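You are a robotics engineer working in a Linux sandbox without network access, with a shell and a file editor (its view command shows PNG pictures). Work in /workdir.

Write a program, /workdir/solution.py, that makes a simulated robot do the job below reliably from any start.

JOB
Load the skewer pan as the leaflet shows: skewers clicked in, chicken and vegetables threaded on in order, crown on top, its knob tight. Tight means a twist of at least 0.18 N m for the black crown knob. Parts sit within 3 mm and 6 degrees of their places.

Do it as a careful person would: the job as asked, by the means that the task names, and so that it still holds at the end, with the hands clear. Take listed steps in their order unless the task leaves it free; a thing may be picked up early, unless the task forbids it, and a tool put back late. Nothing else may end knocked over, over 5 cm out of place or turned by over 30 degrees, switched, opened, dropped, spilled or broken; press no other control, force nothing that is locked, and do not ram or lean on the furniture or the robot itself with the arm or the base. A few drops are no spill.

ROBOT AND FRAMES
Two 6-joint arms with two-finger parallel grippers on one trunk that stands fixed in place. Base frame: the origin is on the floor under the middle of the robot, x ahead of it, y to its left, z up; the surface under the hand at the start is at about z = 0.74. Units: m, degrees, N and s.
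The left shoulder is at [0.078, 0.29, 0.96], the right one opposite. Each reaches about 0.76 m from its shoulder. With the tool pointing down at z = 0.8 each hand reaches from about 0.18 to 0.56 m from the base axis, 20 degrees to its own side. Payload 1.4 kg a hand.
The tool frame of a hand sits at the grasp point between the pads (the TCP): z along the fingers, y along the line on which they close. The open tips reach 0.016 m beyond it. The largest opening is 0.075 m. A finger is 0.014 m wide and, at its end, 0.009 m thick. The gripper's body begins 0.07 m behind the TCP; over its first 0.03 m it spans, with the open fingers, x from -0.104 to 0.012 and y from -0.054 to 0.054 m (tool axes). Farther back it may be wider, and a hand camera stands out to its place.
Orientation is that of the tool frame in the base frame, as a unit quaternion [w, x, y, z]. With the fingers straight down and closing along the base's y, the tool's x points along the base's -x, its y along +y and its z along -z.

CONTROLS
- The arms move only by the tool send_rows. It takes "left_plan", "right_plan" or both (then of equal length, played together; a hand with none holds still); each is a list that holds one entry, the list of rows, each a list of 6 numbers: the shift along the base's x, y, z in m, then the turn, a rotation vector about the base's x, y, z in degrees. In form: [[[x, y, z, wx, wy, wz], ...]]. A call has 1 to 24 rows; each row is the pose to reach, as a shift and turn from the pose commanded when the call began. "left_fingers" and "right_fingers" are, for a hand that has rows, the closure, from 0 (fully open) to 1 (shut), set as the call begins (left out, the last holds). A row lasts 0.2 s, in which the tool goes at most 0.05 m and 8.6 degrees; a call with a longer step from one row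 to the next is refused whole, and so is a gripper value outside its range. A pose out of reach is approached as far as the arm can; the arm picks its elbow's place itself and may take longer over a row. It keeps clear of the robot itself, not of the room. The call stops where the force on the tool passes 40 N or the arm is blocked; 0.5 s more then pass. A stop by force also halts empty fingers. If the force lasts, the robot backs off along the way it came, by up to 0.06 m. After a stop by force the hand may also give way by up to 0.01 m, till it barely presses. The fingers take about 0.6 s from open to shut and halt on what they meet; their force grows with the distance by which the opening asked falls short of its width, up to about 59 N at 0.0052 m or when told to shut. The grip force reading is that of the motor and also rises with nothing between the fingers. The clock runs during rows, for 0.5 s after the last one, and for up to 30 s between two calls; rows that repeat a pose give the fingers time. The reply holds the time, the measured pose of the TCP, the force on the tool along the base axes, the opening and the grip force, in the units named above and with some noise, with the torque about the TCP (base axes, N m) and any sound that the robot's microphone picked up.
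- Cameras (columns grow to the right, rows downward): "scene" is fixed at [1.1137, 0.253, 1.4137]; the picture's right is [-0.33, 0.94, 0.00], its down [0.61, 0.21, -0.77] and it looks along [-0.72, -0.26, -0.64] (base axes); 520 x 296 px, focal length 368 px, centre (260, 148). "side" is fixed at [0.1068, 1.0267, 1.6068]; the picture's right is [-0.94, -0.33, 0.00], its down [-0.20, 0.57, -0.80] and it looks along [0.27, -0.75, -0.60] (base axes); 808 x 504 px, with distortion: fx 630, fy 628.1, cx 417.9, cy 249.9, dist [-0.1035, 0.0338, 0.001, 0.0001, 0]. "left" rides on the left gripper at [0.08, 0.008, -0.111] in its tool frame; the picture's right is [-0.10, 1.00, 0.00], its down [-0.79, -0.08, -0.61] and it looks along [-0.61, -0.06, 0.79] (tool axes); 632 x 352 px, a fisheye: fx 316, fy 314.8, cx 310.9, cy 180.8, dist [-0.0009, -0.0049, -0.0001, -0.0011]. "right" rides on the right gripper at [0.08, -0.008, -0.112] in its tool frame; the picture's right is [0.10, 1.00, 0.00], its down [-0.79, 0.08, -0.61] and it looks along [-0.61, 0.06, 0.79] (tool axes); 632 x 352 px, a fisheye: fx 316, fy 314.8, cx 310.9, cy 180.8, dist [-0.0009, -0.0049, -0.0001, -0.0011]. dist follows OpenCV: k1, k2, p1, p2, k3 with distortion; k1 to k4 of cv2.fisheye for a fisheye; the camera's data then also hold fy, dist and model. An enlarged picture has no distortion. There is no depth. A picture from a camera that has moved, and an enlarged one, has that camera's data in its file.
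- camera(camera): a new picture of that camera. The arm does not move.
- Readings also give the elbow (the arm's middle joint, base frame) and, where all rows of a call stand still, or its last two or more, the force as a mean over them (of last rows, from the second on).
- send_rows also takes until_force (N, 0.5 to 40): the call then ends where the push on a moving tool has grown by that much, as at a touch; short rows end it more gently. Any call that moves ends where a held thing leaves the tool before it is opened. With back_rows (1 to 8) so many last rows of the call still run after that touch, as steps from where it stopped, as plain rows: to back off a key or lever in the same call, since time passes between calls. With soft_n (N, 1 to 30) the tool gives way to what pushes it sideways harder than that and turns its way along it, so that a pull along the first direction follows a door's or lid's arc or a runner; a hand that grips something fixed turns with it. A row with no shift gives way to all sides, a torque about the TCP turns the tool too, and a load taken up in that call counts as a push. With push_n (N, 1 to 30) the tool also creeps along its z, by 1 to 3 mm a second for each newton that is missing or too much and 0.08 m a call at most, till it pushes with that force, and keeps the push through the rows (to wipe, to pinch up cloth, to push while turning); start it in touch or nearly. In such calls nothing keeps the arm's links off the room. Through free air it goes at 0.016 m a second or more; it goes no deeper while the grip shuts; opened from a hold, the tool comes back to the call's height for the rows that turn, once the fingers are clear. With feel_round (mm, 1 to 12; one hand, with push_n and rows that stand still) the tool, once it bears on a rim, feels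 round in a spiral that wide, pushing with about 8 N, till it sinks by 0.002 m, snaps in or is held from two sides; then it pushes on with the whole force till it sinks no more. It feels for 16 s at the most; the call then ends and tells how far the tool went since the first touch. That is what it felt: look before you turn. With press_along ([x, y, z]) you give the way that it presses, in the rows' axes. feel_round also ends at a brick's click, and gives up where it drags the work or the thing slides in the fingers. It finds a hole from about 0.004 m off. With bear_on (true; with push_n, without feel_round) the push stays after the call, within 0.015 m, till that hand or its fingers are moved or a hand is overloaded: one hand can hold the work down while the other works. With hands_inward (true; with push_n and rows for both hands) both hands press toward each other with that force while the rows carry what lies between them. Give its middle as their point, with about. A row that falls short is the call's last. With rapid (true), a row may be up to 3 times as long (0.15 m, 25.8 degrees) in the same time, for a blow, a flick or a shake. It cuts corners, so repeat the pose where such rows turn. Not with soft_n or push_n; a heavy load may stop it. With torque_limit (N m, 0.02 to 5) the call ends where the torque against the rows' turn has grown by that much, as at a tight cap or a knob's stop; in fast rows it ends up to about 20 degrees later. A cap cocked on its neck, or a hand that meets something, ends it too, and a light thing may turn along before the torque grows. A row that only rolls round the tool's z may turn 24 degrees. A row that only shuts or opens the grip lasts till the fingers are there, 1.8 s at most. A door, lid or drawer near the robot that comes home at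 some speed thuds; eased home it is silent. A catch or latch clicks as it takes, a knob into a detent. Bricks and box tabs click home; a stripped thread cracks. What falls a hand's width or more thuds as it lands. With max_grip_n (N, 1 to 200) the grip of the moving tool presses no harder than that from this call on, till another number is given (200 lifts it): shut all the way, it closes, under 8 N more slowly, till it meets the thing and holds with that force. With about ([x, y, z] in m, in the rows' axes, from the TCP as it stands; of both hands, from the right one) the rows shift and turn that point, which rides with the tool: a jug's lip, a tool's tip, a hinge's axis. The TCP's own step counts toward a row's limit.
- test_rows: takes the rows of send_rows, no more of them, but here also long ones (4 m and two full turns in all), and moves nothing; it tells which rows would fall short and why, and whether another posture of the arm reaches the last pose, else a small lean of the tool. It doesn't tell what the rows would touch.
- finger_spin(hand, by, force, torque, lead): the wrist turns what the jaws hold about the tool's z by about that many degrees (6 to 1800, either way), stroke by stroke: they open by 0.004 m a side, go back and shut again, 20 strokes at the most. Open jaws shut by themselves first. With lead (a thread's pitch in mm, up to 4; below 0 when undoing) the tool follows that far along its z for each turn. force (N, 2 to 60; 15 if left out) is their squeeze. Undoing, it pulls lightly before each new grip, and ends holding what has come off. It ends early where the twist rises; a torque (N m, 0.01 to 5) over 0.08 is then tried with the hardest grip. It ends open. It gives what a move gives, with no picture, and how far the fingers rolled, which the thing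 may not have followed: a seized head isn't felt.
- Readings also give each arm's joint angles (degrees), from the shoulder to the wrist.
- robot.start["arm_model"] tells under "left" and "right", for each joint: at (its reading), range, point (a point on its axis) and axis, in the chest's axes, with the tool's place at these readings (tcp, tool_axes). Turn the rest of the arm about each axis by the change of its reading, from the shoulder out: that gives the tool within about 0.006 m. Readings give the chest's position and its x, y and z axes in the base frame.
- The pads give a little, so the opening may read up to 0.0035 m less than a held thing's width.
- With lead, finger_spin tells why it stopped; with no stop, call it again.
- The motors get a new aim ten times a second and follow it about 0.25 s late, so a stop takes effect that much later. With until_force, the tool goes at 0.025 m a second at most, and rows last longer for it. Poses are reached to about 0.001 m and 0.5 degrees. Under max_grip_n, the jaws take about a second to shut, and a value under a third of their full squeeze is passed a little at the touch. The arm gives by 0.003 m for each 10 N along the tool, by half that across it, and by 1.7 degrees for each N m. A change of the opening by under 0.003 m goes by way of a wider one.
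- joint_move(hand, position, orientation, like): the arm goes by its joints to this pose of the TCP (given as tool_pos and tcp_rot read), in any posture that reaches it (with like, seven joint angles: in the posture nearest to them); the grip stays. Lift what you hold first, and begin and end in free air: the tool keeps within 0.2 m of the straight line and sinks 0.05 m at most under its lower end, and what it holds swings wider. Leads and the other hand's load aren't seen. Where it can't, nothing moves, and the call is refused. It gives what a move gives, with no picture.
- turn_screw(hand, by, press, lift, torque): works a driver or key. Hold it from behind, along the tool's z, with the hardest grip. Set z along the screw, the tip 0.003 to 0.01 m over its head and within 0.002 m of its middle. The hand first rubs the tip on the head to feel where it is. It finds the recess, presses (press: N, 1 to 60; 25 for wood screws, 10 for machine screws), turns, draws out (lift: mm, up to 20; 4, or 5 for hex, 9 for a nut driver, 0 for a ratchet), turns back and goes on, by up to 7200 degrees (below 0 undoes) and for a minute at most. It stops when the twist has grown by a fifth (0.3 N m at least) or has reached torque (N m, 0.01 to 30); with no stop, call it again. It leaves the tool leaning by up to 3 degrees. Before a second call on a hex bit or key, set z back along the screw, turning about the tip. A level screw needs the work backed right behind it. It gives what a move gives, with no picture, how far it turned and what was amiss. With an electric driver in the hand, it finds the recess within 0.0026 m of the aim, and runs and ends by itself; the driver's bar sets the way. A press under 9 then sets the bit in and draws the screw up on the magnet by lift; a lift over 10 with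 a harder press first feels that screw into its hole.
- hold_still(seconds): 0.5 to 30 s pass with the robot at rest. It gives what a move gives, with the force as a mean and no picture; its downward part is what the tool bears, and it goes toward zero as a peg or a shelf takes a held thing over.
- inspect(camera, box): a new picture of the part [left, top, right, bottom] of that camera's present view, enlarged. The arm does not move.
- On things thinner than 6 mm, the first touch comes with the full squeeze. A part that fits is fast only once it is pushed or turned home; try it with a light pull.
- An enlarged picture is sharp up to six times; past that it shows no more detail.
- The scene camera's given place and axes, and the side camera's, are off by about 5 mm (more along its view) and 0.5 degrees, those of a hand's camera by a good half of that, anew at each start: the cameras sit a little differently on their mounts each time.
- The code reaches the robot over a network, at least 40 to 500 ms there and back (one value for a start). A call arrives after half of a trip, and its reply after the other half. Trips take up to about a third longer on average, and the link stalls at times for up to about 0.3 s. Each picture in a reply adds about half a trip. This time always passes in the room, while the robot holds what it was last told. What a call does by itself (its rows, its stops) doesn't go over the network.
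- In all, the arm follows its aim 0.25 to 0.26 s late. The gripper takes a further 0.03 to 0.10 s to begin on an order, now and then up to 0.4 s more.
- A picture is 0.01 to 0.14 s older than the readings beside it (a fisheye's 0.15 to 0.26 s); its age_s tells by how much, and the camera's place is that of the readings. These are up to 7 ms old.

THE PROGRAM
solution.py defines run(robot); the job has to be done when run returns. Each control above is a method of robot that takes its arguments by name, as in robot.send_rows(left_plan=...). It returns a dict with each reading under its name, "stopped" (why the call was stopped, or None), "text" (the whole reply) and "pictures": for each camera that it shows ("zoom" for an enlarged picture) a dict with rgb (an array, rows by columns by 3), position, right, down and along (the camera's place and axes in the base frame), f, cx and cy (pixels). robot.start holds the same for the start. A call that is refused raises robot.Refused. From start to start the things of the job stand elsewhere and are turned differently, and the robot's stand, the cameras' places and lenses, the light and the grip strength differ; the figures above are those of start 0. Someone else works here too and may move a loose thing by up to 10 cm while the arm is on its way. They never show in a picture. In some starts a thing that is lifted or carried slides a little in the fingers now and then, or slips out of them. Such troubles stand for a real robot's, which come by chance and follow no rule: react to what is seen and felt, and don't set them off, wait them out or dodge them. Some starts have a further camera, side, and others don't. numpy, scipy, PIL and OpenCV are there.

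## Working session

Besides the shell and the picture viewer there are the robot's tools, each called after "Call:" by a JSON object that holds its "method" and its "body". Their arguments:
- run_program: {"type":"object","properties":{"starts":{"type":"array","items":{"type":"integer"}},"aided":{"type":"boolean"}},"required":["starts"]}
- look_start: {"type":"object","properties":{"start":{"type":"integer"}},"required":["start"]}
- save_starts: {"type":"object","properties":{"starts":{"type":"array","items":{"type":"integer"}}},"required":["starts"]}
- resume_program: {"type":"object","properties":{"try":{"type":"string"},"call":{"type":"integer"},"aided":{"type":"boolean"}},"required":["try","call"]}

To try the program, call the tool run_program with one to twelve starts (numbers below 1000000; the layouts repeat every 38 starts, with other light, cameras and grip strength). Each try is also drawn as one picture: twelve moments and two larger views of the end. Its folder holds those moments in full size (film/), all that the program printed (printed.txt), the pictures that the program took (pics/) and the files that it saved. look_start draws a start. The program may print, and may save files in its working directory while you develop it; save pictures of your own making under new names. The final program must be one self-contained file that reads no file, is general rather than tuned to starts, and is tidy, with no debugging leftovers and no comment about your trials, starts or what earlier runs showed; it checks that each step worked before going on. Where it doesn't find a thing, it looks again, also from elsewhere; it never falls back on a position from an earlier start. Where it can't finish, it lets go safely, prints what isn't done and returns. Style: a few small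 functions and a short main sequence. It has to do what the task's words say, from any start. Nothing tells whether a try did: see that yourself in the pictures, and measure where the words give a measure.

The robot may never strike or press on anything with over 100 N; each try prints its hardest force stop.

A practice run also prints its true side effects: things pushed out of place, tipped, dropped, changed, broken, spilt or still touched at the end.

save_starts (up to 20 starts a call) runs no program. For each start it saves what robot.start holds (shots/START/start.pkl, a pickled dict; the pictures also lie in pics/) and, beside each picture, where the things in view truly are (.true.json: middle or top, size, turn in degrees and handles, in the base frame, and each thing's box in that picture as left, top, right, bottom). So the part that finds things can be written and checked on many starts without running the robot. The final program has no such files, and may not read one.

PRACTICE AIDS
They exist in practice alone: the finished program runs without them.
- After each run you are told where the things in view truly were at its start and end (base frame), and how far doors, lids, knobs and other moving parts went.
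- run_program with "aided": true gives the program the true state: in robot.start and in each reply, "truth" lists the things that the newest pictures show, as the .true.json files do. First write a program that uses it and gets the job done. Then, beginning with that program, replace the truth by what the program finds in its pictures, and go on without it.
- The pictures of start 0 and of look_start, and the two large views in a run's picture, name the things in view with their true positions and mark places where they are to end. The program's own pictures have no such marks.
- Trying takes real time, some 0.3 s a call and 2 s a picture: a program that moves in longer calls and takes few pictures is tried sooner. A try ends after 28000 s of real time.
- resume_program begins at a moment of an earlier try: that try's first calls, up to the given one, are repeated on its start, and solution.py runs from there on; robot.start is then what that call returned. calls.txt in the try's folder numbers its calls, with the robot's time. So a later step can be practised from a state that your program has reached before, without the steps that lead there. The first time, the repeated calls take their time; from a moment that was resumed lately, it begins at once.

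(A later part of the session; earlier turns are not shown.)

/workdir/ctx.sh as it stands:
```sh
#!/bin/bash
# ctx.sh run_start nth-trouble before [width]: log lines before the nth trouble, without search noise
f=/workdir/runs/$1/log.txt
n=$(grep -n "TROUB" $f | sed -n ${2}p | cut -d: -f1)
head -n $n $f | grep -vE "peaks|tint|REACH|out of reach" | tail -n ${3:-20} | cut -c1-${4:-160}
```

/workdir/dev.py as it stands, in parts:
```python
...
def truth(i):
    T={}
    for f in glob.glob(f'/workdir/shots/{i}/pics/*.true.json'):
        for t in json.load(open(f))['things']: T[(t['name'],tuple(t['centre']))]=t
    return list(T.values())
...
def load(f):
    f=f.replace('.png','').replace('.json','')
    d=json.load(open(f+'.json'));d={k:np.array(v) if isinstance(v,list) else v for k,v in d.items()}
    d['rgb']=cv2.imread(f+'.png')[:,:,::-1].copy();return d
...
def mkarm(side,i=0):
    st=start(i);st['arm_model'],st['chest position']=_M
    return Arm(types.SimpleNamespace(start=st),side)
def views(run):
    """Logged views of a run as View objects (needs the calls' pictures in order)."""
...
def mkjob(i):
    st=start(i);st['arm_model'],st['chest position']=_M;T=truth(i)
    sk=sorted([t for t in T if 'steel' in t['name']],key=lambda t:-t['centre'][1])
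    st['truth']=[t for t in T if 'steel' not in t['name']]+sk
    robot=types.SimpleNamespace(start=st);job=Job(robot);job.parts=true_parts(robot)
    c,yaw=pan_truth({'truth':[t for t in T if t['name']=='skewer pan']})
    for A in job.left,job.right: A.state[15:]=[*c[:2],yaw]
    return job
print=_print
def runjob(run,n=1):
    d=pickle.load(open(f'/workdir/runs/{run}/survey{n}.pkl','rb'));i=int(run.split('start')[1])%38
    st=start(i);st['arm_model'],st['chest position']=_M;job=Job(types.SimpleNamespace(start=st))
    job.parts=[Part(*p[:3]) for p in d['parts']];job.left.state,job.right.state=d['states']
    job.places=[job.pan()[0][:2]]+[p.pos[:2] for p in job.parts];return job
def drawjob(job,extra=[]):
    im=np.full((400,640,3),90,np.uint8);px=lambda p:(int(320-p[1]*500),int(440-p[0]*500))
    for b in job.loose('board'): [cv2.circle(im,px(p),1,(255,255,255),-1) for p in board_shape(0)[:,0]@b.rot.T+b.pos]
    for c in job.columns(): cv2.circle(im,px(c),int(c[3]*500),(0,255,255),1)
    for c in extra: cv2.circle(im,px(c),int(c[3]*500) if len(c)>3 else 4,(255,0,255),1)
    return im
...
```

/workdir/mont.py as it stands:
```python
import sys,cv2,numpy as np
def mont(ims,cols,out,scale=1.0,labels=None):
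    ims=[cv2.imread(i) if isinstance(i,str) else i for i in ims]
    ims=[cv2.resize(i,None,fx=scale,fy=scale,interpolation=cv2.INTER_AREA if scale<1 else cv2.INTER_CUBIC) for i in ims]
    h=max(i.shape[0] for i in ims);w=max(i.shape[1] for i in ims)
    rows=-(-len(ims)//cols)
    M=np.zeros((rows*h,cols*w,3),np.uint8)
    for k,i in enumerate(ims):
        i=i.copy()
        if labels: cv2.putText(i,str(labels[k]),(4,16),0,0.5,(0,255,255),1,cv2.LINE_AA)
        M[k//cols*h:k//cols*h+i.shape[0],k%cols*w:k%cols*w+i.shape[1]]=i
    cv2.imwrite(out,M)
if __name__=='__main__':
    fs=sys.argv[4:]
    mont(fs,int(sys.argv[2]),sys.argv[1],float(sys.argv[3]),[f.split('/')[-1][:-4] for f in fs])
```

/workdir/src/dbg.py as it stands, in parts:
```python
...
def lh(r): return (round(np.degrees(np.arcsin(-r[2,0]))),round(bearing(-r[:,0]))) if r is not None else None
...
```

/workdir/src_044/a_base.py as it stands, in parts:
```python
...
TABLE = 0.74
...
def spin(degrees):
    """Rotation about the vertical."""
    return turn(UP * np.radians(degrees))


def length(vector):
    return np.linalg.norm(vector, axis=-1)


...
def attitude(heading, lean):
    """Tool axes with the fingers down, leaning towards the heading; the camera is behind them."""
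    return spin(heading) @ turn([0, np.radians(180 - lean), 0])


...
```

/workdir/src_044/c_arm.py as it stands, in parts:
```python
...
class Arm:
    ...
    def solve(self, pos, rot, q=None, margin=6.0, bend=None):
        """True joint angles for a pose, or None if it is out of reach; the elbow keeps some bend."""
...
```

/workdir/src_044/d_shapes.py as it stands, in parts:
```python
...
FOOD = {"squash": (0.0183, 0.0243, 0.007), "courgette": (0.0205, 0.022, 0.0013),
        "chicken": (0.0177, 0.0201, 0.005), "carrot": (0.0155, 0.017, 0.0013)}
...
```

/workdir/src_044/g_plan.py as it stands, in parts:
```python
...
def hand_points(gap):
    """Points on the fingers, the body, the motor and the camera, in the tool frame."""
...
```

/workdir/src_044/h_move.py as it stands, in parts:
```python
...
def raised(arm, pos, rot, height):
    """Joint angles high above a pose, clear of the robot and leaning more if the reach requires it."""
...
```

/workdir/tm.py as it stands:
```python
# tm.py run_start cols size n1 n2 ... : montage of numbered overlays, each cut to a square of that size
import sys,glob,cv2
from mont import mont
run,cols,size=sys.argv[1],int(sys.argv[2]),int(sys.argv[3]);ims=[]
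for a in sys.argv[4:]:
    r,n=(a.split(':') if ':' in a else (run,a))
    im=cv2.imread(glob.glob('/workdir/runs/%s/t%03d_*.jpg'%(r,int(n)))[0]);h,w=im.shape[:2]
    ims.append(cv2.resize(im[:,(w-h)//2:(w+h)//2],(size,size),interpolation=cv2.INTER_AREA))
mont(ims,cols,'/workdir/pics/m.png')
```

View /workdir/pics/m.png

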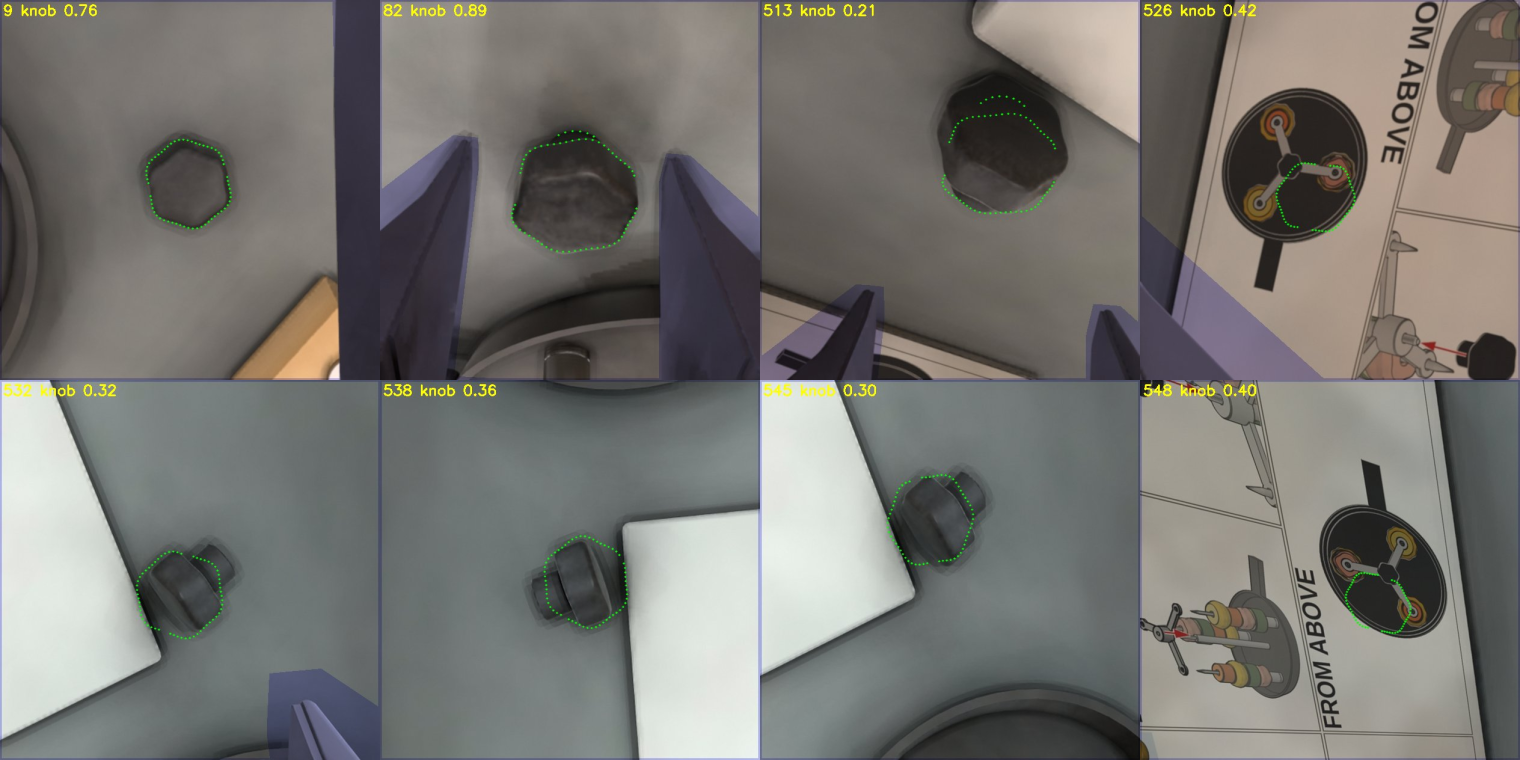

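```bash
cd /workdir; grep -E "^plan" runs/044_start149/log.txt | head -4; echo ---140; ./ctx.sh 044_start140 1 22 150; echo; ./ctx.sh 044_start140 2 12 200; echo ---146;  ./ctx.sh 044_start146 1 16 150; ./ctx.sh 044_start146 2 26 220;  ./ctx.sh 044_start146 3 5 220; echo ---150; ./ctx.sh 044_start150 1 16 150
```

```text
plan pass right [(10, 15)]
plan put [530.0  90.0 740.0] [(40, 30)]
plan clutch [(20, 30)]
plan skewer 10.0 [(25, 75)]
---140
  [1] spot 0.52 [516.3 -64.0 726.9] [ 0.0  2.0 34.7]
  [2] spot 0.41 [475.1 -59.7 734.9] [ 2.4  1.9 36.0]
  [3] pan 0.40 [475.7 -59.0 733.8] [ 2.5  2.2 36.1]
  [4] pan 0.18 [496.5 -65.0 745.2] [ 0.1 -0.4 36.6]
TROUBLE Looking again, as the pan is not found

  hold t 1615.5 off [-0.9  0.3 13.0] tilt [ 0.2 -0.0] in hand [ 3.1  0.2 22.5] F [12.3, 6.8, 1.8] gap 0.0234
  [536] crown 0.91 [473.2 -95.7 912.3] [ 0.1 -0.3 34.0]
  [537] pan 0.88 [472.6 -96.5 740.2] [  0.0  -0.0 -85.8]
  hold t 1618.4 off [0.7 0.8 9.0] tilt [-0.2 -0.2] in hand [ 3.1  0.2 22.5] F [11.5, 5.4, 2.3] gap 0.0234
  [538] crown 0.88 [472.0 -96.6 883.4] [-0.1 -0.4 34.5]
  [539] pan 0.58 [471.9 -96.0 740.1] [  0.0   0.1 -85.9]
  hold t 1621.3 off [ -0.0  -0.5 -19.7] tilt [-0.4 -0.0] in hand [ 3.1  0.2 22.4] F [11.7, 5.2, 1.1] gap 0.0234
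  [540] crown 0.80 [471.6 -97.0 874.9] [-0.3  0.4 34.7]
  [541] pan 0.77 [472.0 -96.8 740.0] [ -0.1  -0.1 -85.7]
  hold t 1623.1 off [-0.4 -0.5 -0.1] tilt [0.2 0.3] in hand [ 3.0  0.1 22.0] F [0.0, -1.5, 7.8] gap 0.0234
STEP knob 1627.5
TROUBLE Looking again, as no knob is found within reach
---146
  [1] spot 0.47 [570.5   5.4 746.0] [ 0.3 -1.5 40.7]
  [2] spot 0.42 [577.2  -3.1 743.3] [-0.1  0.7 23.0]
  [3] pan 0.41 [577.4  -3.8 745.6] [-0.0 -0.7 23.8]
  [4] pan 0.27 [577.2  -4.7 745.6] [ 0.3 -0.5 23.8]
  [5] pan 0.30 [580.9 -13.2 740.0] [ 0.0  0.5 23.5]
  [6] pan 0.31 [571.1  -3.7 737.5] [ 0.0  0.3 24.0]
TROUBLE Looking again, as the pan is not found
  [188] face 0.76 [455.9 -97.1 904.7] [  0.2   0.6 -44.8]
  [189] pan 0.78 [508.2 -66.6 738.4] [  -0.2    0.1 -120.8]
  hold t 649.3 off [ 1.3 -0.4  8.5] tilt [ 0.3 -0.5] in hand [-1.3  0.8 15.5] F [1.9, -1.2, 3.8] gap 0.0425
  [190] courgette 0.85 [456.0 -96.9 880.9] [  0.2   0.5 -44.7]
  [191] face 0.82 [456.0 -96.6 881.2] [  0.6   0.6 -44.7]
  [192] pan 0.88 [510.4 -66.5 741.0] [   0.2    0.1 -121.2]
  hold t 652.6 off [  0.2  -0.0 -17.0] tilt [ 0.4 -0.6] in hand [-1.4  1.0 15.8] F [2.4, 1.3, 3.5] gap 0.0425
  drop 0.045 t 652.6 p [452.3 -99.6 895.8] F [2.4, 1.3, 3.5] gap 0.0425 []
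  [193] courgette 0.82 [454.0 -96.3 771.3] [-0.3  0.1 -0.0]
  [194] face 0.72 [453.9 -96.1 771.6] [ 0.2 -0.3 -0.0]
  seated True 0.77 [-1.1  0.6 -0.9] t 658.1 p [451.0 -98.7 831.4] F [0.0, -1.5, 3.2] gap 0.0644 []
STEP carrot on skewer 2 661.4
plan carrot 9.5 [(25, 150)]
  [195] carrot 0.96 [272.5 178.5 745.9] [1.4 4.7 0.0]
  [196] face 0.54 [271.9 178.7 746.9] [2.8 6.7 0.1]
  grasp t 677.6 err [  2.7 -22.5  57.8] [-0.9  1.3  0.4] F [-3.1, -5.4, 2.8] gap 0.0575 []
  [197] carrot 0.91 [270.9 179.4 745.4] [2.6 5.9 0.1]
  [198] face 0.58 [270.6 179.4 746.0] [2.4 6.6 0.1]
  grasp t 682.2 err [ 0.8 -0.6 10.2] [ 0.0  0.7 -0.0] F [1.0, 0.3, 3.1] gap 0.0575 []
  [199] carrot 0.91 [270.7 179.7 745.0] [2.3 5.8 0.1]
  [200] face 0.53 [270.6 179.5 745.5] [1.8 6.1 0.0]
  grasp t 684.4 err [ 0.7 -1.9 -2.9] [-0.1  0.1 -0.2] F [2.2, 1.5, 3.2] gap 0.0575 []
  lifted t 688.4 p [276.3 176.8 798.2] F [0.9, 0.4, -4.3] gap 0.0321 []
plan deliver [(19, 15)]
   SOUND 323 ['stopped in row 7 (right hand): the force on the tool passed its limit at 40 N (the readings are from after the stop); the commanded pose is now the measured one']
TROUBLE Looking again, as the right arm was stopped: stopped in row 7 (right hand): the force on the tool passed its limit at 40 N (the readings are from after the stop); the commanded pose is now the measured one
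plan crown 14.5 [(20, 45)]
  [498] crown 0.95 [ 326.4 -150.7  740.3] [-0.2  0.2 30.2]
  grasp t 1667.4 err [-2.1  3.5 57.9] [ 0.2 -0.4  0.2] F [0.2, 0.3, 5.2] gap 0.0489 []
  [499] crown 0.00 [ 326.4 -150.7  740.3] [-0.2  0.2 30.2]
TROUBLE Looking again, as the crown is not where it was
---150
  [492] pan 0.55 [ 512.5 -174.1  740.0] [   0.0   -0.0 -107.4]
  [493] knob 0.82 [ 512.3 -174.1  896.3] [-0.0  0.0 -7.9]
  knob height 3.3 pan -107.4 t 1752.4 p [ 507.1 -178.4  917.6] F [-9.1, -3.0, -1.7] gap 0.0537 []
  stroke [-7.2 -2.5 -6.4 -5.3  1.7  3.7] [ 24.1 186.7 107.5 136.5  80.8  82.8] t 1766.6 p [ 512.3 -172.8  925.5] F [-1.6, 0.3, 6.6] gap 0.0315 []
  [494] pan 0.55 [ 511.6 -173.9  739.9] [  -0.1    0.1 -107.3]
  [495] knob 0.82 [ 512.2 -174.0  896.0] [ 0.0  0.0 -9.2]
  knob height 3.0 pan -107.3 t 1774.0 p [ 508.0 -178.2  921.1] F [5.7, 0.6, -1.6] gap 0.0536 []
  stroke [-0.7  2.9 -4.3 -2.3 -0.6 -9.5] [ 24.1 186.7 107.5 136.5  80.8  82.8] t 1788.1 p [ 510.0 -172.1  922.5] F [-17.5, -5.5, -12.4] gap 0.0316 []
  [496] pan 0.52 [ 512.6 -174.5  740.1] [   0.0   -0.0 -107.3]
  [497] knob 0.76 [ 512.3 -174.4  895.5] [ 0.0  0.0 48.8]
  knob height 2.5 pan -107.3 t 1795.3 p [ 506.1 -178.1  914.0] F [-10.4, -3.6, -2.1] gap 0.0533 []
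  stroke [ -0.9  -2.7  -8.6  -7.5 -12.6 -11.3] [ 24.1 186.7 107.5 136.5  80.8  82.8] t 1809.8 p [ 511.1 -173.4  916.9] F [-11.1, -3.7, -10.6] gap 0.03
  [498] pan 0.54 [ 512.3 -173.7  740.0] [  -0.0    0.0 -107.3]
  [499] knob 0.89 [ 512.7 -173.9  895.3] [ 0.0  0.0 49.2]
  knob height 2.3 pan -107.3 t 1817.3 p [ 508.4 -178.8  920.9] F [4.1, 0.5, -2.0] gap 0.0535 []
TROUBLE Looking again, as the fingers have missed the knob
```

```bash
cd /workdir; python tm.py 044_start140 4 380 044_start140:1 044_start140:2 044_start140:4 044_start146:1 044_start146:2 044_start146:4 044_start146:498 044_start146:499; cp pics/m.png pics/m1.png; sed -n '/STEP crown/,$p' runs/044_start146/log.txt | head -12 | cut -c1-150;  grep -E "PARTS|knob" runs/044_start140/log.txt | cut -c1-250 | head -30; sed -n 318,326p runs/044_start146/calls.txt
```

```text
STEP crown 1662.7
plan crown 14.5 [(20, 45)]
  [498] crown 0.95 [ 326.4 -150.7  740.3] [-0.2  0.2 30.2]
  grasp t 1667.4 err [-2.1  3.5 57.9] [ 0.2 -0.4  0.2] F [0.2, 0.3, 5.2] gap 0.0489 []
  [499] crown 0.00 [ 326.4 -150.7  740.3] [-0.2  0.2 30.2]
TROUBLE Looking again, as the crown is not where it was
  peaks pan [([0.51, -0.07], 0.58), ([0.5, -0.01], 0.26), ([0.45, -0.04], 0.25)]
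  [500] spot 0.67 [507.8 -66.6 738.0] [  -0.1    0.2 -121.0]
  [501] pan 0.74 [507.5 -66.8 738.5] [  -0.2    0.3 -120.9]
  [502] pan 0.72 [508.6 -65.1 740.3] [   0.2    0.2 -120.9]
  [503] pan 0.63 [511.6 -67.6 743.8] [   0.5    0.1 -121.1]
  [504] pan 0.72 [507.5 -67.1 739.0] [  -0.1   -0.1 -120.3]
  peaks knob [([0.53, -0.31], 0.53), ([0.25, -0.52], 0.31), ([0.36, -0.49], 0.29)]
  [10] knob 0.38 [ 537.2 -313.2  740.8] [ 0.1  0.1 44.0]
  peaks knob [([0.65, -0.01], 0.38), ([0.24, -0.03], 0.37), ([0.24, -0.09], 0.34)]
  [21] knob 0.22 [648.8  -9.0 742.7] [ 0.0 -0.0 45.3]
  [22] knob 0.30 [239.3 -30.7 739.9] [-0.1  0.0 30.5]
  peaks knob [([0.18, -0.14], 0.4), ([0.24, -0.13], 0.35), ([0.23, -0.16], 0.33)]
  [34] knob 0.20 [ 173.8 -142.0  740.6] [-0.1 -0.1 13.5]
  [35] knob 0.22 [ 236.6 -130.0  739.5] [ 0.0  0.1 45.5]
  peaks knob [([0.52, -0.44], 0.39), ([0.53, -0.48], 0.37), ([0.37, -0.5], 0.31)]
  [38] knob 0.22 [ 521.5 -439.6  739.2] [-0.0  0.0 -0.1]
  [39] knob 0.28 [ 529.0 -479.8  743.0] [ 0.2  0.2 30.5]
  peaks knob [([0.25, -0.05], 0.37), ([0.25, -0.01], 0.35), ([0.5, 0.07], 0.31)]
  [42] knob 0.16 [242.7 -59.4 742.0] [ 0.4 -0.2  2.2]
  peaks knob [([0.32, 0.52], 0.49), ([0.35, 0.52], 0.35), ([0.83, 0.29], 0.32)]
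  [64] knob 0.14 [317.0 518.8 741.4] [-0.0 -0.0 15.1]
  [65] knob 0.23 [345.1 519.1 740.1] [-0.0 -0.0 -0.0]
  peaks knob [([0.24, 0.13], 0.39), ([0.7, 0.05], 0.35), ([0.24, 0.15], 0.33)]
  [73] knob 0.26 [237.0 120.9 741.2] [ 0.2 -0.1 30.0]
  peaks knob [([0.24, 0.37], 0.34), ([0.19, 0.25], 0.33), ([0.54, 0.33], 0.31)]
  peaks knob [([0.31, 0.53], 0.46), ([0.31, 0.6], 0.42), ([0.6, 0.6], 0.4)]
  [86] knob 0.29 [308.7 529.4 740.2] [ 0.0 -0.1 44.5]
  [87] knob 0.30 [304.3 597.4 740.0] [-0.0 -0.1 45.5]
  peaks knob [([0.72, 0.07], 0.54), ([0.72, 0.04], 0.45), ([0.24, 0.11], 0.38)]
  [88] knob 0.37 [719.0  68.3 738.5] [-0.2  0.0 48.0]
  [89] knob 0.48 [720.1  36.7 741.6] [-0.0  0.3 45.6]
PARTS 19 ['squa 0.87 t0 2', 'skew 0.56 t0 13', 'bloc 0.93 t0 [331.0 -54.0]', 'crow 0.86 t0 12', 'skew 0.82 t0 4', 'skew 0.92 t0 48', 'squa 0.74 t7 7', 'cour 0.71 t6 6', 'carr 0.96 t0 8', 'carr 0.88 t3 6', 'chic 0.76 t5 9', 'squa 0.78 t1 8', 'cour 0.8
STEP knob 1627.5
TROUBLE Looking again, as no knob is found within reach
  peaks knob [([0.53, -0.31], 0.51), ([0.52, -0.45], 0.36), ([0.37, -0.5], 0.34)]
  [547] knob 0.63 [ 535.5 -310.4  741.1] [-0.3  0.1 28.2]
318 684.6 s inspect
319 686.7 s send_rows
320 688.4 s send_rows
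321 691.5 s send_rows
322 697.1 s send_rows
323 699.5 s send_rows
324 700.6 s send_rows
325 702.1 s send_rows
326 705.2 s send_rows
```

View /workdir/pics/m1.png

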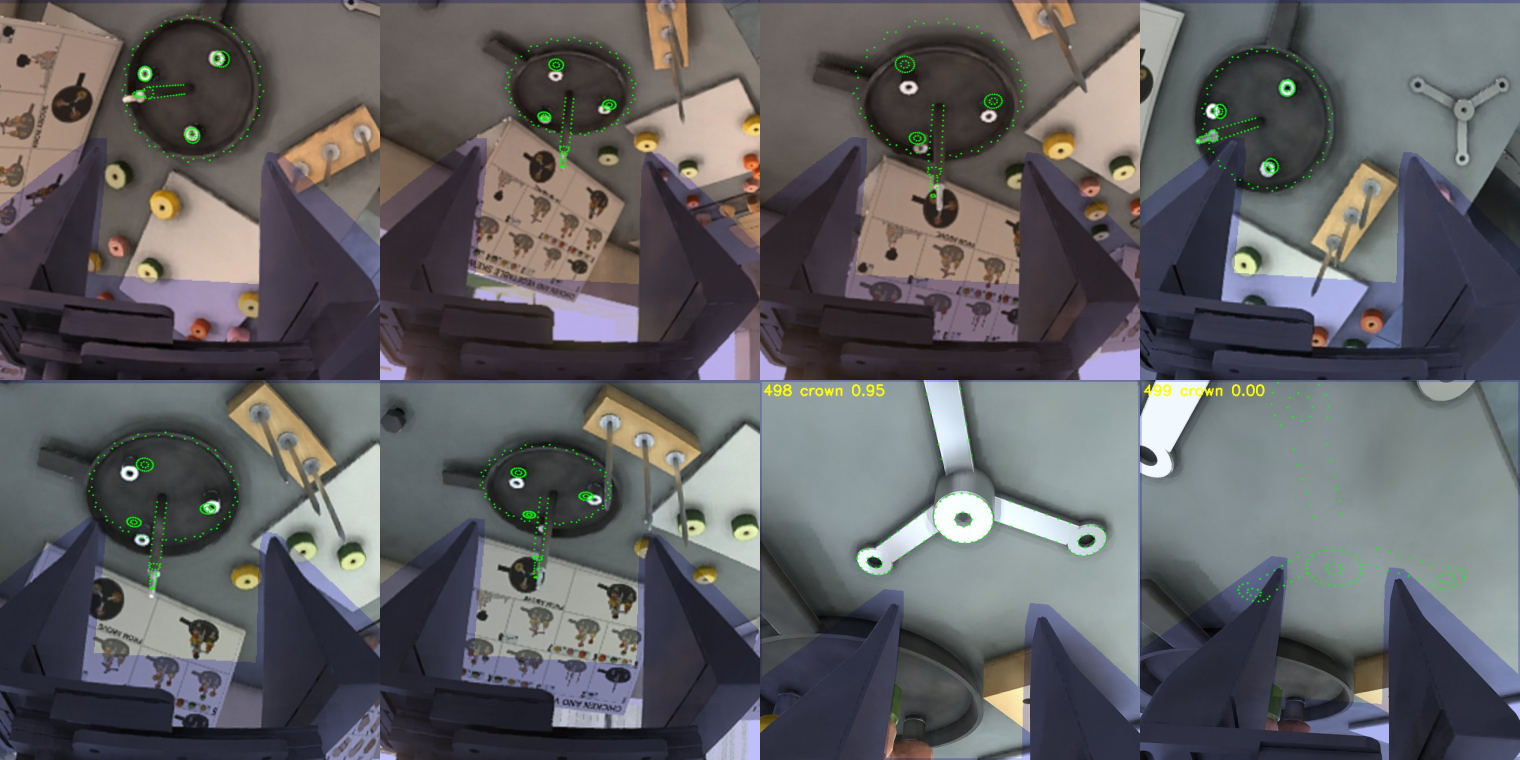

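```bash
cd /workdir; ls runs/044_start146 | grep -v "^t[0-9]" ; cat runs/044_start146/printed.txt | head; sed -n '/STEP carrot on skewer 2/,+30p' runs/044_start146/log.txt | tail -16 | cut -c1-200; python tm.py 044_start140 4 380 10 547 89 044_start150:499; cat > q1.py <<'E'
from dev import *
L=pickle.load(open('runs/044_start146/views.pkl','rb'))
for l in L:
    if 312<l['n']<335: print(l['n'],l['side'],l['tool'][0],lh(l['tool'][1]),l['q'])
E
python q1.py
```

```text
calls.txt
film
film.png
log.txt
pics
printed.txt
solution.py
survey1.pkl
survey2.pkl
survey3.pkl
views.pkl
  [253] face 0.88 [563.4 -98.2 931.3] [  -0.9   -0.6 -149.6]
  [254] pan 0.77 [511.7 -70.1 741.2] [  -0.1   -0.1 -120.4]
  [255] carrot 0.99 [565.5 -98.6 910.9] [   0.2   -0.7 -149.7]
  [256] face 0.98 [565.5 -98.3 910.8] [   0.7   -0.5 -149.7]
  [257] pan 0.90 [510.8 -68.8 739.9] [  -0.1   -0.1 -120.7]
  hold t 895.0 off [ 1.3  1.7 13.4] tilt [-0.6  0.1] in hand [ 3.5  0.3 18.3] F [17.0, 7.5, 4.4] gap 0.0326
  [258] carrot 0.98 [563.4 -99.3 903.6] [  -0.4   -0.6 -149.3]
  [259] face 1.00 [563.3 -99.3 903.5] [  -0.6   -0.4 -149.3]
  [260] pan 0.87 [511.0 -68.0 739.8] [  -0.0   -0.0 -120.9]
  hold t 898.1 off [-1.0  0.5  6.2] tilt [0.3 0.4] in hand [ 3.4  0.4 18.5] F [15.0, 6.8, 3.2] gap 0.0326
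  [261] carrot 1.01 [ 563.5 -100.9  882.7] [  -0.0    0.2 -149.8]
  [262] face 1.00 [ 563.4 -100.9  882.6] [  -0.0    0.2 -149.8]
  [263] pan 0.76 [510.5 -68.8 739.7] [  -0.1   -0.1 -121.0]
  hold t 901.0 off [ -0.4  -0.4 -14.5] tilt [-0.0 -0.2] in hand [ 3.2  0.5 18.7] F [14.1, 6.3, 3.0] gap 0.0326
  drop 0.020 t 901.0 p [ 558.6 -101.4  901.3] F [14.1, 6.3, 3.0] gap 0.0326 []
  [264] carrot 0.83 [562.3 -99.0 792.9] [-0.2 -0.7  0.0]
313 right [0.28 0.15 0.82] (26, 150) [ 62.86  57.05  54.11  69.08  64.30 -87.25]
316 right [0.28 0.18 0.77] (26, 150) [ 64.36  64.25  51.41  62.58  64.40 -85.15]
318 right [0.28 0.18 0.76] (25, 150) [ 64.56  64.65  53.71  59.58  65.10 -84.75]
328 right [ 0.39 -0.12  1.05] (13, 27) [29.26 18.51 64.41 83.94 89.84  2.35]
331 right [ 0.38 -0.01  1.02] (18, -18) [ 44.96  29.56  56.67  84.20 105.10  61.35]
334 right [ 0.22 -0.12  1.03] (31, 12) [ 61.85 -22.90 110.43  71.93 113.59  45.48]
```

View /workdir/pics/m.png

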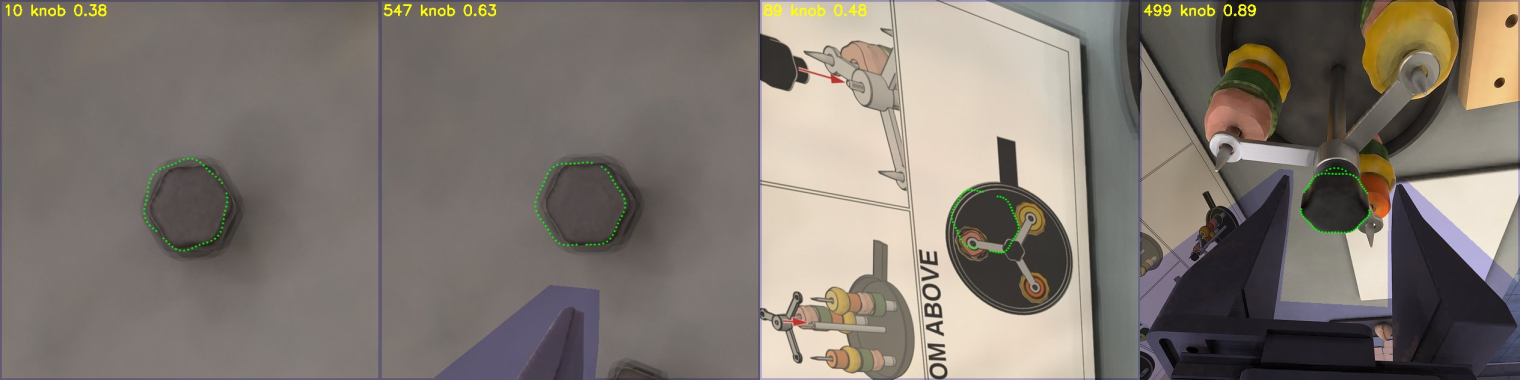

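```bash
cd /workdir; ./ctx.sh 044_start134 1 16 150; ./ctx.sh 044_start134 2 14 150; grep PARTS runs/044_start134/log.txt | cut -c1-420;  echo; ./ctx.sh 044_start138 1 12 150; ./ctx.sh 044_start138 2 8 150;./ctx.sh 044_start138 4 8 150; grep PARTS runs/044_start138/log.txt | cut -c1-420; cat > q1.py <<'E'
from dev import *
from mont import mont
ims=[]
for i in (15,20,24,2,4,21,25):
    T=truth(i);F=[t for t in T if t['name'].split()[0] in FOOD]
    print(i,[(t['name'][:4],np.round(t['centre'],3).tolist()) for t in F if t['centre'][0]<.22 or length(np.array(t['centre'][:2])-[.06,.3])>.66])
E
python q1.py
```

```text
STEP chicken on skewer 3 339.7
plan pass left [(-20, 45)]
  [138] chicken 0.68 [217.3 380.6 742.3] [2.2 1.8 0.6]
  [139] face 0.69 [216.6 380.7 742.4] [2.1 0.1 0.6]
  grasp t 354.7 err [38.7 14.5 59.3] [ 0.1 -0.0 -0.3] F [1.4, -1.3, 4.4] gap 0.0577 []
  [140] chicken 0.75 [216.4 378.9 740.7] [2.5 0.3 0.6]
  [141] face 0.80 [216.9 380.0 741.1] [0.2 0.7 0.6]
  grasp t 359.4 err [ 2.1  3.5 14.1] [ 0.5 -0.1 -0.1] F [-1.0, 1.0, 4.7] gap 0.0577 []
  [142] chicken 0.70 [216.9 379.8 740.7] [0.6 0.5 0.6]
  [143] face 0.84 [217.2 380.5 740.9] [-0.6  0.9  0.6]
  grasp t 361.8 err [0.3 0.8 8.3] [0.7 0.2 0.7] F [-0.1, 1.5, 12.4] gap 0.0577 []
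  [144] chicken 0.78 [216.9 379.7 740.1] [-0.4  0.9  0.6]
  [145] face 0.85 [217.1 380.1 740.3] [-0.9  1.0  0.6]
  grasp t 363.9 err [-0.5  0.7  8.0] [0.9 0.6 0.3] F [-0.5, 0.3, 18.5] gap 0.0581 []
   SOUND 209 ['stopped in row 4 (left hand): the held thing left the tool; the commanded pose is now the measured one']
TROUBLE Looking again, as the left arm was stopped: stopped in row 4 (left hand): the held thing left the tool; the commanded pose is now the measured
  grasp t 516.3 err [ -3.1 -53.5  41.7] [-0.6  0.5  0.2] F [0.4, 1.4, 3.9] gap 0.0648 []
  [209] chicken 0.79 [244.6 314.4 758.9] [ 1.0 -0.4 -0.2]
  [210] face 0.71 [245.1 314.8 760.7] [ 1.8  0.3 -0.2]
  grasp t 521.2 err [  6.1 -11.9   3.9] [-0.0  0.3 -0.3] F [-5.7, -14.9, 2.3] gap 0.0648 []
  [211] chicken 0.82 [244.0 313.8 759.6] [ 1.3  0.5 -0.2]
  [212] face 0.68 [244.8 314.3 761.4] [ 1.6  2.1 -0.2]
  grasp t 524.8 err [  3.5 -11.1   7.7] [-0.0  0.1 -0.3] F [-5.3, -14.9, 2.6] gap 0.0648 []
  [213] chicken 0.79 [243.6 313.9 760.3] [ 1.3  2.0 -0.2]
  [214] face 0.71 [244.3 314.4 762.1] [ 1.2  3.9 -0.2]
  grasp t 528.7 err [  3.0 -11.6   9.0] [-0.1 -0.0  0.3] F [-4.9, -14.4, 1.4] gap 0.0648 []
  [215] chicken 0.80 [244.0 314.2 759.8] [ 1.0  2.5 -0.2]
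  [216] face 0.54 [244.1 314.4 761.6] [ 1.3  3.9 -0.2]
  grasp t 531.1 err [ 0.2  0.1 -1.6] [ 0.0  0.3 -0.0] F [-5.3, -15.3, 2.7] gap 0.0648 []
TROUBLE Looking again, as the fingers have missed the chicken
PARTS 19 ['knob 0.76 t0 [ 429.0 -361.0]', 'bloc 0.95 t0 [ 224.0 -160.0]', 'cour 0.88 t1 3', 'carr 0.89 t2 3', 'crow 0.77 t0 18', 'skew 0.78 t0 3', 'skew 0.82 t0 2', 'skew 0.90 t0 42', 'cour 0.80 t0 3', 'squa 0.89 t2 3', 'carr 0.98 t1 3', 'carr 0.73 t19 1', 'chic 0.71 t8 3', 'chic 0.74 t1 4', 'cour 0.83 t2 3', 'chic 0.56 t10 4', 'squa 0.74 t1 5', 'squa 0.87 t2 2', 'boar 0.76 t0 [323.0 170.0]']
PARTS 15 ['boar 0.76 t0 [323.0 170.0]', 'crow 0.66 t0 19', 'bloc 1.00 t0 [ 225.0 -159.0]', 'cour 0.83 t3 2', 'cour 0.89 t0 4', 'carr 0.86 t2 2', 'knob 0.77 t0 [ 428.0 -363.0]', 'squa 0.88 t5 6', 'carr 0.97 t0 4', 'chic 0.72 t7 6', 'chic 0.75 t4 4', 'squa 0.73 t0 4', 'cour 0.82 t1 4', 'chic 0.58 t9 3', 'carr 0.77 t21 1']
PARTS 15 ['boar 0.76 t0 [323.0 170.0]', 'knob 0.80 t0 [ 425.0 -363.0]', 'bloc 1.00 t0 [ 225.0 -162.0]', 'crow 0.73 t0 14', 'cour 0.77 t2 3', 'carr 0.69 t6 4', 'squa 0.88 t3 4', 'chic 0.62 t8 4', 'carr 0.95 t0 3', 'chic 0.84 t0 3', 'carr 0.76 t21 1', 'chic 0.73 t5 4', 'cour 0.76 t4 3', 'cour 0.77 t2 4', 'squa 0.72 t1 3']
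PARTS 6 ['boar 0.76 t0 [323.0 170.0]', 'knob 0.75 t0 [ 428.0 -362.0]', 'bloc 1.00 t0 [ 226.0 -159.0]', 'carr 0.68 t6 2', 'crow 0.80 t0 18', 'squa 0.81 t2 4']
PARTS 6 ['boar 0.76 t0 [323.0 170.0]', 'knob 0.73 t0 [ 428.0 -360.0]', 'bloc 1.00 t0 [ 225.0 -160.0]', 'carr 0.88 t1 1', 'crow 0.70 t0 20', 'squa 0.85 t1 4']
PARTS 6 ['boar 0.76 t0 [323.0 170.0]', 'knob 0.82 t0 [ 427.0 -361.0]', 'bloc 1.00 t0 [ 226.0 -158.0]', 'carr 0.89 t2 2', 'crow 0.72 t0 18', 'squa 0.88 t1 4']
PARTS 6 ['boar 0.76 t0 [323.0 170.0]', 'bloc 1.00 t0 [ 225.0 -161.0]', 'crow 0.72 t0 16', 'knob 0.85 t0 [ 424.0 -365.0]', 'carr 0.58 t4 7', 'squa 0.84 t0 2']

  [236] face 0.98 [ 515.6 -213.0  882.2] [ -0.4  -0.1 -15.5]
  [237] pan 0.87 [ 454.7 -224.7  740.3] [  0.1   0.0 -79.5]
  hold t 541.8 off [ -0.0   0.6 -15.6] tilt [0.0 0.5] in hand [ 3.8 -0.2 18.6] F [14.2, 4.6, 1.2] gap 0.0314
  drop 0.020 t 541.8 p [ 514.7 -213.7  900.8] F [14.2, 4.6, 1.2] gap 0.0314 []
  [238] carrot 0.76 [ 514.0 -215.1  794.6] [ 0.5 -0.9  0.0]
  [239] face 0.73 [ 514.4 -214.4  795.6] [ 0.1 -0.1 -0.0]
  seated True 0.74 [-1.2 -0.2  1.1] t 547.0 p [ 514.0 -214.1  832.0] F [4.5, 0.7, 4.9] gap 0.0534 []
STEP courgette on skewer 3 550.1
plan pass left [(10, -30)]
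  [240] courgette 0.06 [527.8 286.2 744.8] [ 8.7  0.3 -0.1]
  [241] face 0.03 [527.7 285.7 745.0] [ 9.3  0.2 -0.1]
TROUBLE Looking again, as the courgette is not where it was
  [450] squash 0.89 [ 415.8 -179.1  817.0] [-0.1 -0.2 -0.0]
  [451] face 0.78 [ 415.7 -179.2  817.1] [-0.4 -0.2  0.0]
  seated True 0.84 [-0.0 -0.7  0.6] t 1078.1 p [ 414.7 -174.2  842.3] F [1.7, 0.7, 4.5] gap 0.0703 []
STEP chicken on skewer 2 1081.1
plan pass left [(-35, 0)]
  [452] chicken 0.43 [154.0 133.1 743.5] [ 6.5 -6.4 -0.4]
  [453] face 0.00 [154.0 133.1 743.5] [ 6.5 -6.4 -0.4]
TROUBLE Looking again, as the chicken is not where it was
  [583] knob 0.36 [214.6 451.1 741.0] [ 0.0 -0.1 30.0]
  [584] knob 0.28 [494.7 449.1 739.2] [-0.0 -0.2 15.5]
PARTS 7 ['boar 0.70 t0 [325.0 114.0]', 'crow 0.74 t0 15', 'knob 0.58 t0 [ 266.0 -303.0]', 'bloc 1.00 t0 [ 292.0 -154.0]', 'squa 0.87 t2 8', 'carr 0.79
STEP chicken on skewer 2 1350.0
plan pass left [(-35, 0)]
  [585] chicken 0.57 [152.3 131.8 743.7] [ 4.3 -4.8 -0.4]
  [586] face 0.00 [152.3 131.8 743.7] [ 4.3 -4.8 -0.4]
TROUBLE Looking again, as the chicken is not where it was
PARTS 19 ['crow 0.67 t0 14', 'bloc 0.89 t0 [ 294.0 -153.0]', 'squa 0.81 t2 6', 'cour 0.85 t2 2', 'squa 0.91 t0 2', 'carr 0.80 t5 3', 'carr 0.79 t3 2', 'knob 0.67 t0 [ 267.0 -308.0]', 'skew 0.81 t0 48', 'skew 0.83 t0 4', 'skew 0.86 t0 3', 'cour 0.85 t8 1', 'chic 0.71 t6 3', 'carr 0.76 t5 1', 'chic 0.79 t2 1', 'squa 0.82 t2 2', 'chic 0.76 t1 5', 'boar 0.70 t0 [325.0 114.0]', 'cour 0.77 t2 8']
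PARTS 12 ['boar 0.70 t0 [325.0 114.0]', 'knob 0.86 t0 [ 265.0 -303.0]', 'bloc 1.00 t0 [ 290.0 -155.0]', 'squa 0.82 t2 7', 'squa 0.88 t1 1', 'carr 0.85 t2 0', 'crow 0.74 t0 17', 'cour 0.86 t1 5', 'carr 0.83 t4 1', 'chic 0.71 t3 4', 'chic 0.60 t11 8', 'cour 0.86 t3 4']
PARTS 7 ['boar 0.70 t0 [325.0 114.0]', 'crow 0.72 t0 17', 'bloc 0.89 t0 [ 290.0 -154.0]', 'carr 0.90 t2 1', 'knob 0.80 t0 [ 263.0 -307.0]', 'squa 0.94 t0 5', 'chic 0.60 t9 4']
PARTS 7 ['boar 0.70 t0 [325.0 114.0]', 'crow 0.74 t0 15', 'knob 0.58 t0 [ 266.0 -303.0]', 'bloc 1.00 t0 [ 292.0 -154.0]', 'squa 0.87 t2 8', 'carr 0.79 t2 1', 'chic 0.56 t9 8']
PARTS 7 ['boar 0.70 t0 [325.0 114.0]', 'crow 0.72 t0 16', 'bloc 0.96 t0 [ 291.0 -154.0]', 'squa 0.82 t2 8', 'carr 0.92 t2 0', 'knob 0.69 t0 [ 268.0 -305.0]', 'chic 0.57 t7 8']
PARTS 7 ['boar 0.70 t0 [325.0 114.0]', 'crow 0.71 t0 15', 'bloc 1.00 t0 [ 292.0 -155.0]', 'squa 0.87 t2 6', 'carr 0.75 t3 1', 'knob 0.68 t0 [ 269.0 -305.0]', 'chic 0.59 t9 9']
15 [('chic', [0.14, 0.224, 0.751]), ('carr', [0.203, 0.288, 0.751])]
20 [('chic', [0.173, 0.255, 0.751]), ('carr', [0.194, -0.061, 0.751])]
24 [('chic', [0.154, 0.129, 0.751]), ('chic', [0.207, 0.314, 0.751]), ('carr', [0.179, -0.075, 0.751])]
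2 [('cour', [0.175, 0.269, 0.751])]
4 [('squa', [0.179, -0.037, 0.751]), ('cour', [0.198, 0.225, 0.758]), ('chic', [0.21, 0.069, 0.761]), ('chic', [0.187, 0.35, 0.751])]
21 [('squa', [0.735, 0.054, 0.751]), ('cour', [0.727, 0.329, 0.751]), ('squa', [0.704, 0.133, 0.751])]
25 [('cour', [0.76, 0.3, 0.751]), ('carr', [0.698, 0.06, 0.751])]
```

```bash
cd /workdir; python tm.py 044_start134 4 380 144 209 211 215 044_start138:452 044_start138:585 044_start138:240 044_start134:138; cat > q1.py <<'E'
from dev import *
ims=[]
for r in ('044_start134','044_start138'):
    ims.append(drawjob(runjob(r)))
ims.append(drawjob(mkjob(15)))
cv2.imwrite('pics/d.png',np.hstack([im[:, 60:580] for im in ims]))
E
python q1.py
```

```text
(no output)
```

View /workdir/pics/m.png

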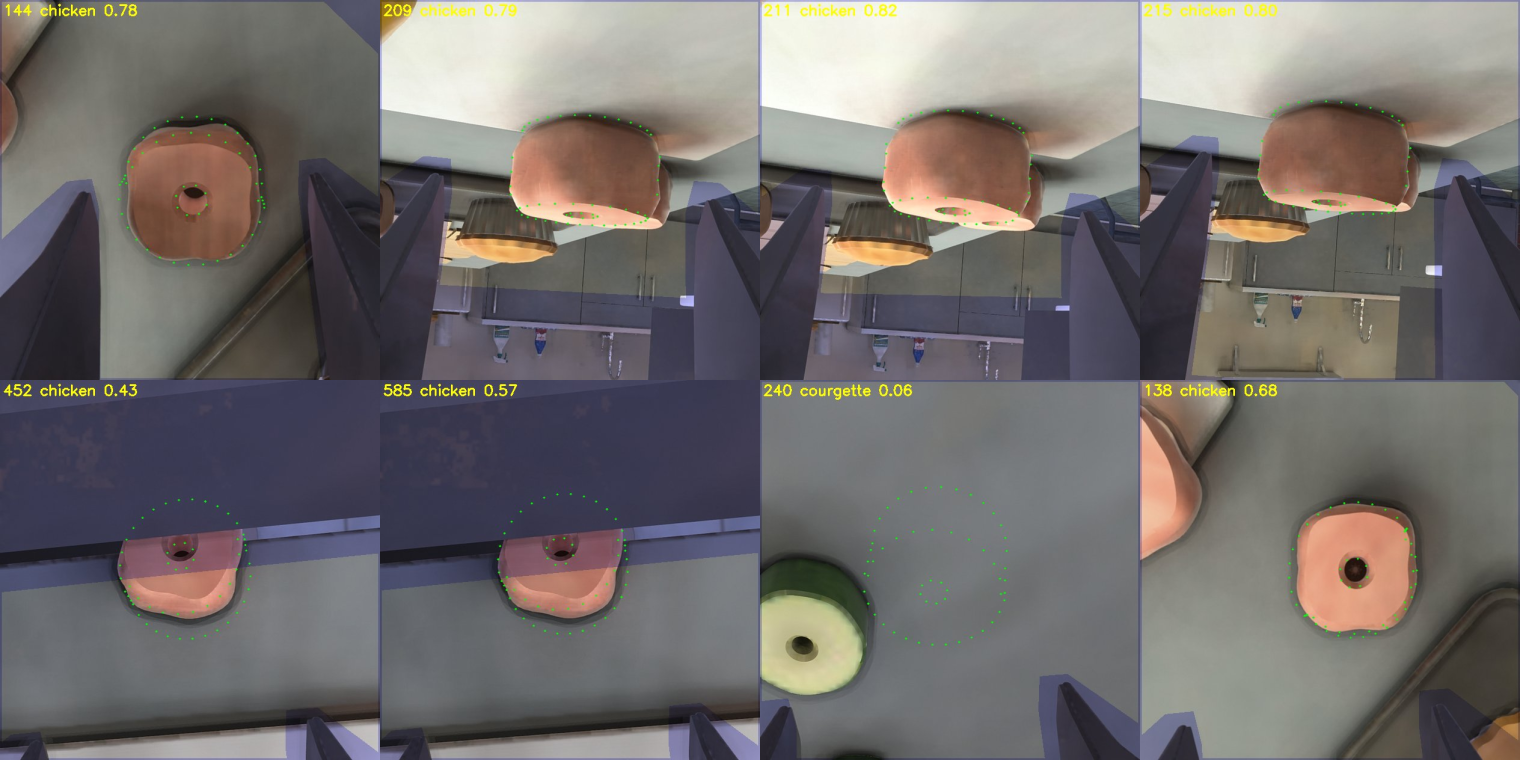

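View /workdir/pics/d.png

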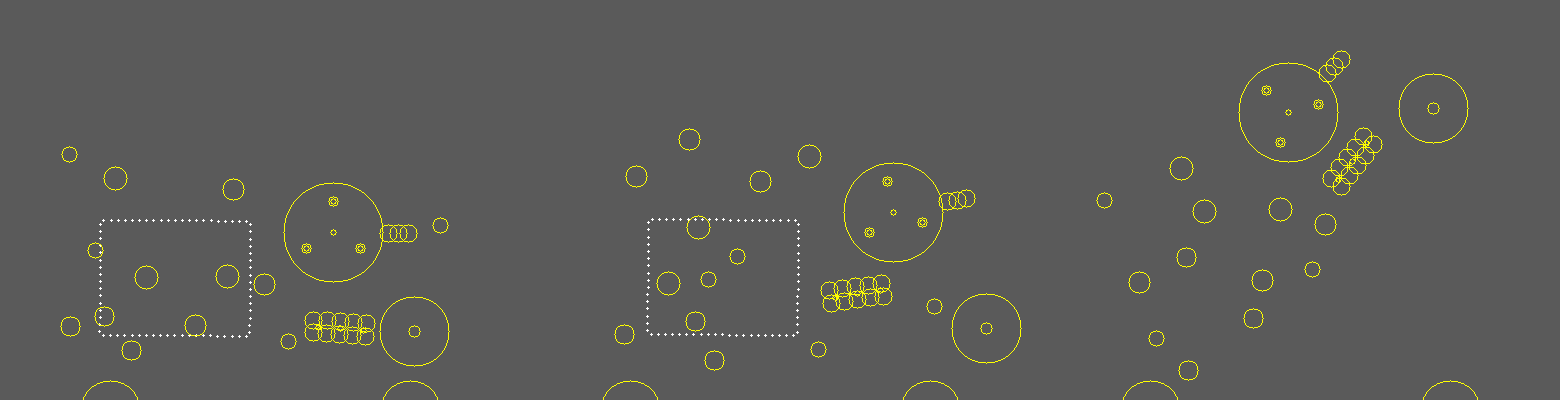

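```bash
cd /workdir
cat > q1.py <<'E'
from dev import *
A=mkarm('left');print(A.limits)
TIPS=np.array([[x,y,.016] for x in(-.007,.007) for y in (-.004,.004)])
for roll in 0,45,70,90,110:
  for lean in 50,55,60,65,70:
    rot=attitude(0,lean)@spin(roll);tip=TIPS[np.argmin(TIPS@rot[2])]
    o=[]
    for bend in 27,35,45:
        for r in np.arange(.8,.6,-.002):
            pos=A.base+[r,0,TABLE+.022]-rot@tip
            if A.solve(pos,rot,A.middle,bend=bend) is not None: break
        o.append(r*1000)
    P=hand_points(0.);W=P@rot.T+pos;m=P[:,2]<-.03;k=np.argmin(W[m,2])
    print(roll,lean,np.round(o),'lowest %.0f'%((W[m,2][k]-TABLE)*1000),P[m][k]*1000)
E
python q1.py
```

```text
[[-148.00  -88.00    2.00  -88.00    2.00 -118.00]
 [ 173.00  118.00  175.00   88.00  178.00  118.00]]
0 50 [696.00 690.00 680.00] lowest 33 [  92.55  -22.00 -102.37]
0 55 [712.00 708.00 696.00] lowest 19 [ 109.63  -22.00 -124.55]
0 60 [728.00 722.00 712.00] lowest 3 [ 109.63  -22.00 -124.55]
0 65 [740.00 736.00 726.00] lowest -12 [ 109.63  -22.00 -124.55]
0 70 [752.00 746.00 736.00] lowest -26 [ 109.63  -22.00 -124.55]
45 50 [702.00 696.00 686.00] lowest 42 [  92.55  -22.00 -102.37]
45 55 [718.00 712.00 702.00] lowest 30 [  92.55  -22.00 -102.37]
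45 60 [732.00 726.00 716.00] lowest 18 [  92.55  -22.00 -102.37]
45 65 [744.00 738.00 728.00] lowest 4 [ 109.63  -22.00 -124.55]
45 70 [754.00 748.00 738.00] lowest -10 [ 109.63  -22.00 -124.55]
70 50 [712.00 706.00 696.00] lowest 42 [  7.00 -18.88 -31.50]
70 55 [726.00 722.00 710.00] lowest 38 [  7.00 -18.88 -31.50]
70 60 [738.00 734.00 722.00] lowest 32 [ 10.00 -42.00 -67.00]
70 65 [748.00 742.00 732.00] lowest 24 [ 10.00 -42.00 -67.00]
70 70 [756.00 750.00 740.00] lowest 16 [ 10.00 -42.00 -67.00]
90 50 [724.00 718.00 708.00] lowest 41 [-57.25 -18.88 -31.50]
90 55 [736.00 730.00 720.00] lowest 37 [-57.25 -18.88 -31.50]
90 60 [746.00 740.00 730.00] lowest 31 [-104.00  -42.00  -67.00]
90 65 [754.00 748.00 738.00] lowest 23 [-104.00  -42.00  -67.00]
90 70 [758.00 754.00 742.00] lowest 15 [-104.00  -42.00  -67.00]
110 50 [732.00 726.00 716.00] lowest 23 [-104.00  -42.00  -67.00]
110 55 [742.00 736.00 726.00] lowest 13 [-104.00  -42.00  -67.00]
110 60 [752.00 746.00 736.00] lowest 4 [-104.00  -42.00  -67.00]
110 65 [758.00 752.00 742.00] lowest -5 [-104.00  -42.00  -67.00]
110 70 [760.00 754.00 744.00] lowest -14 [-104.00  -42.00  -67.00]
```

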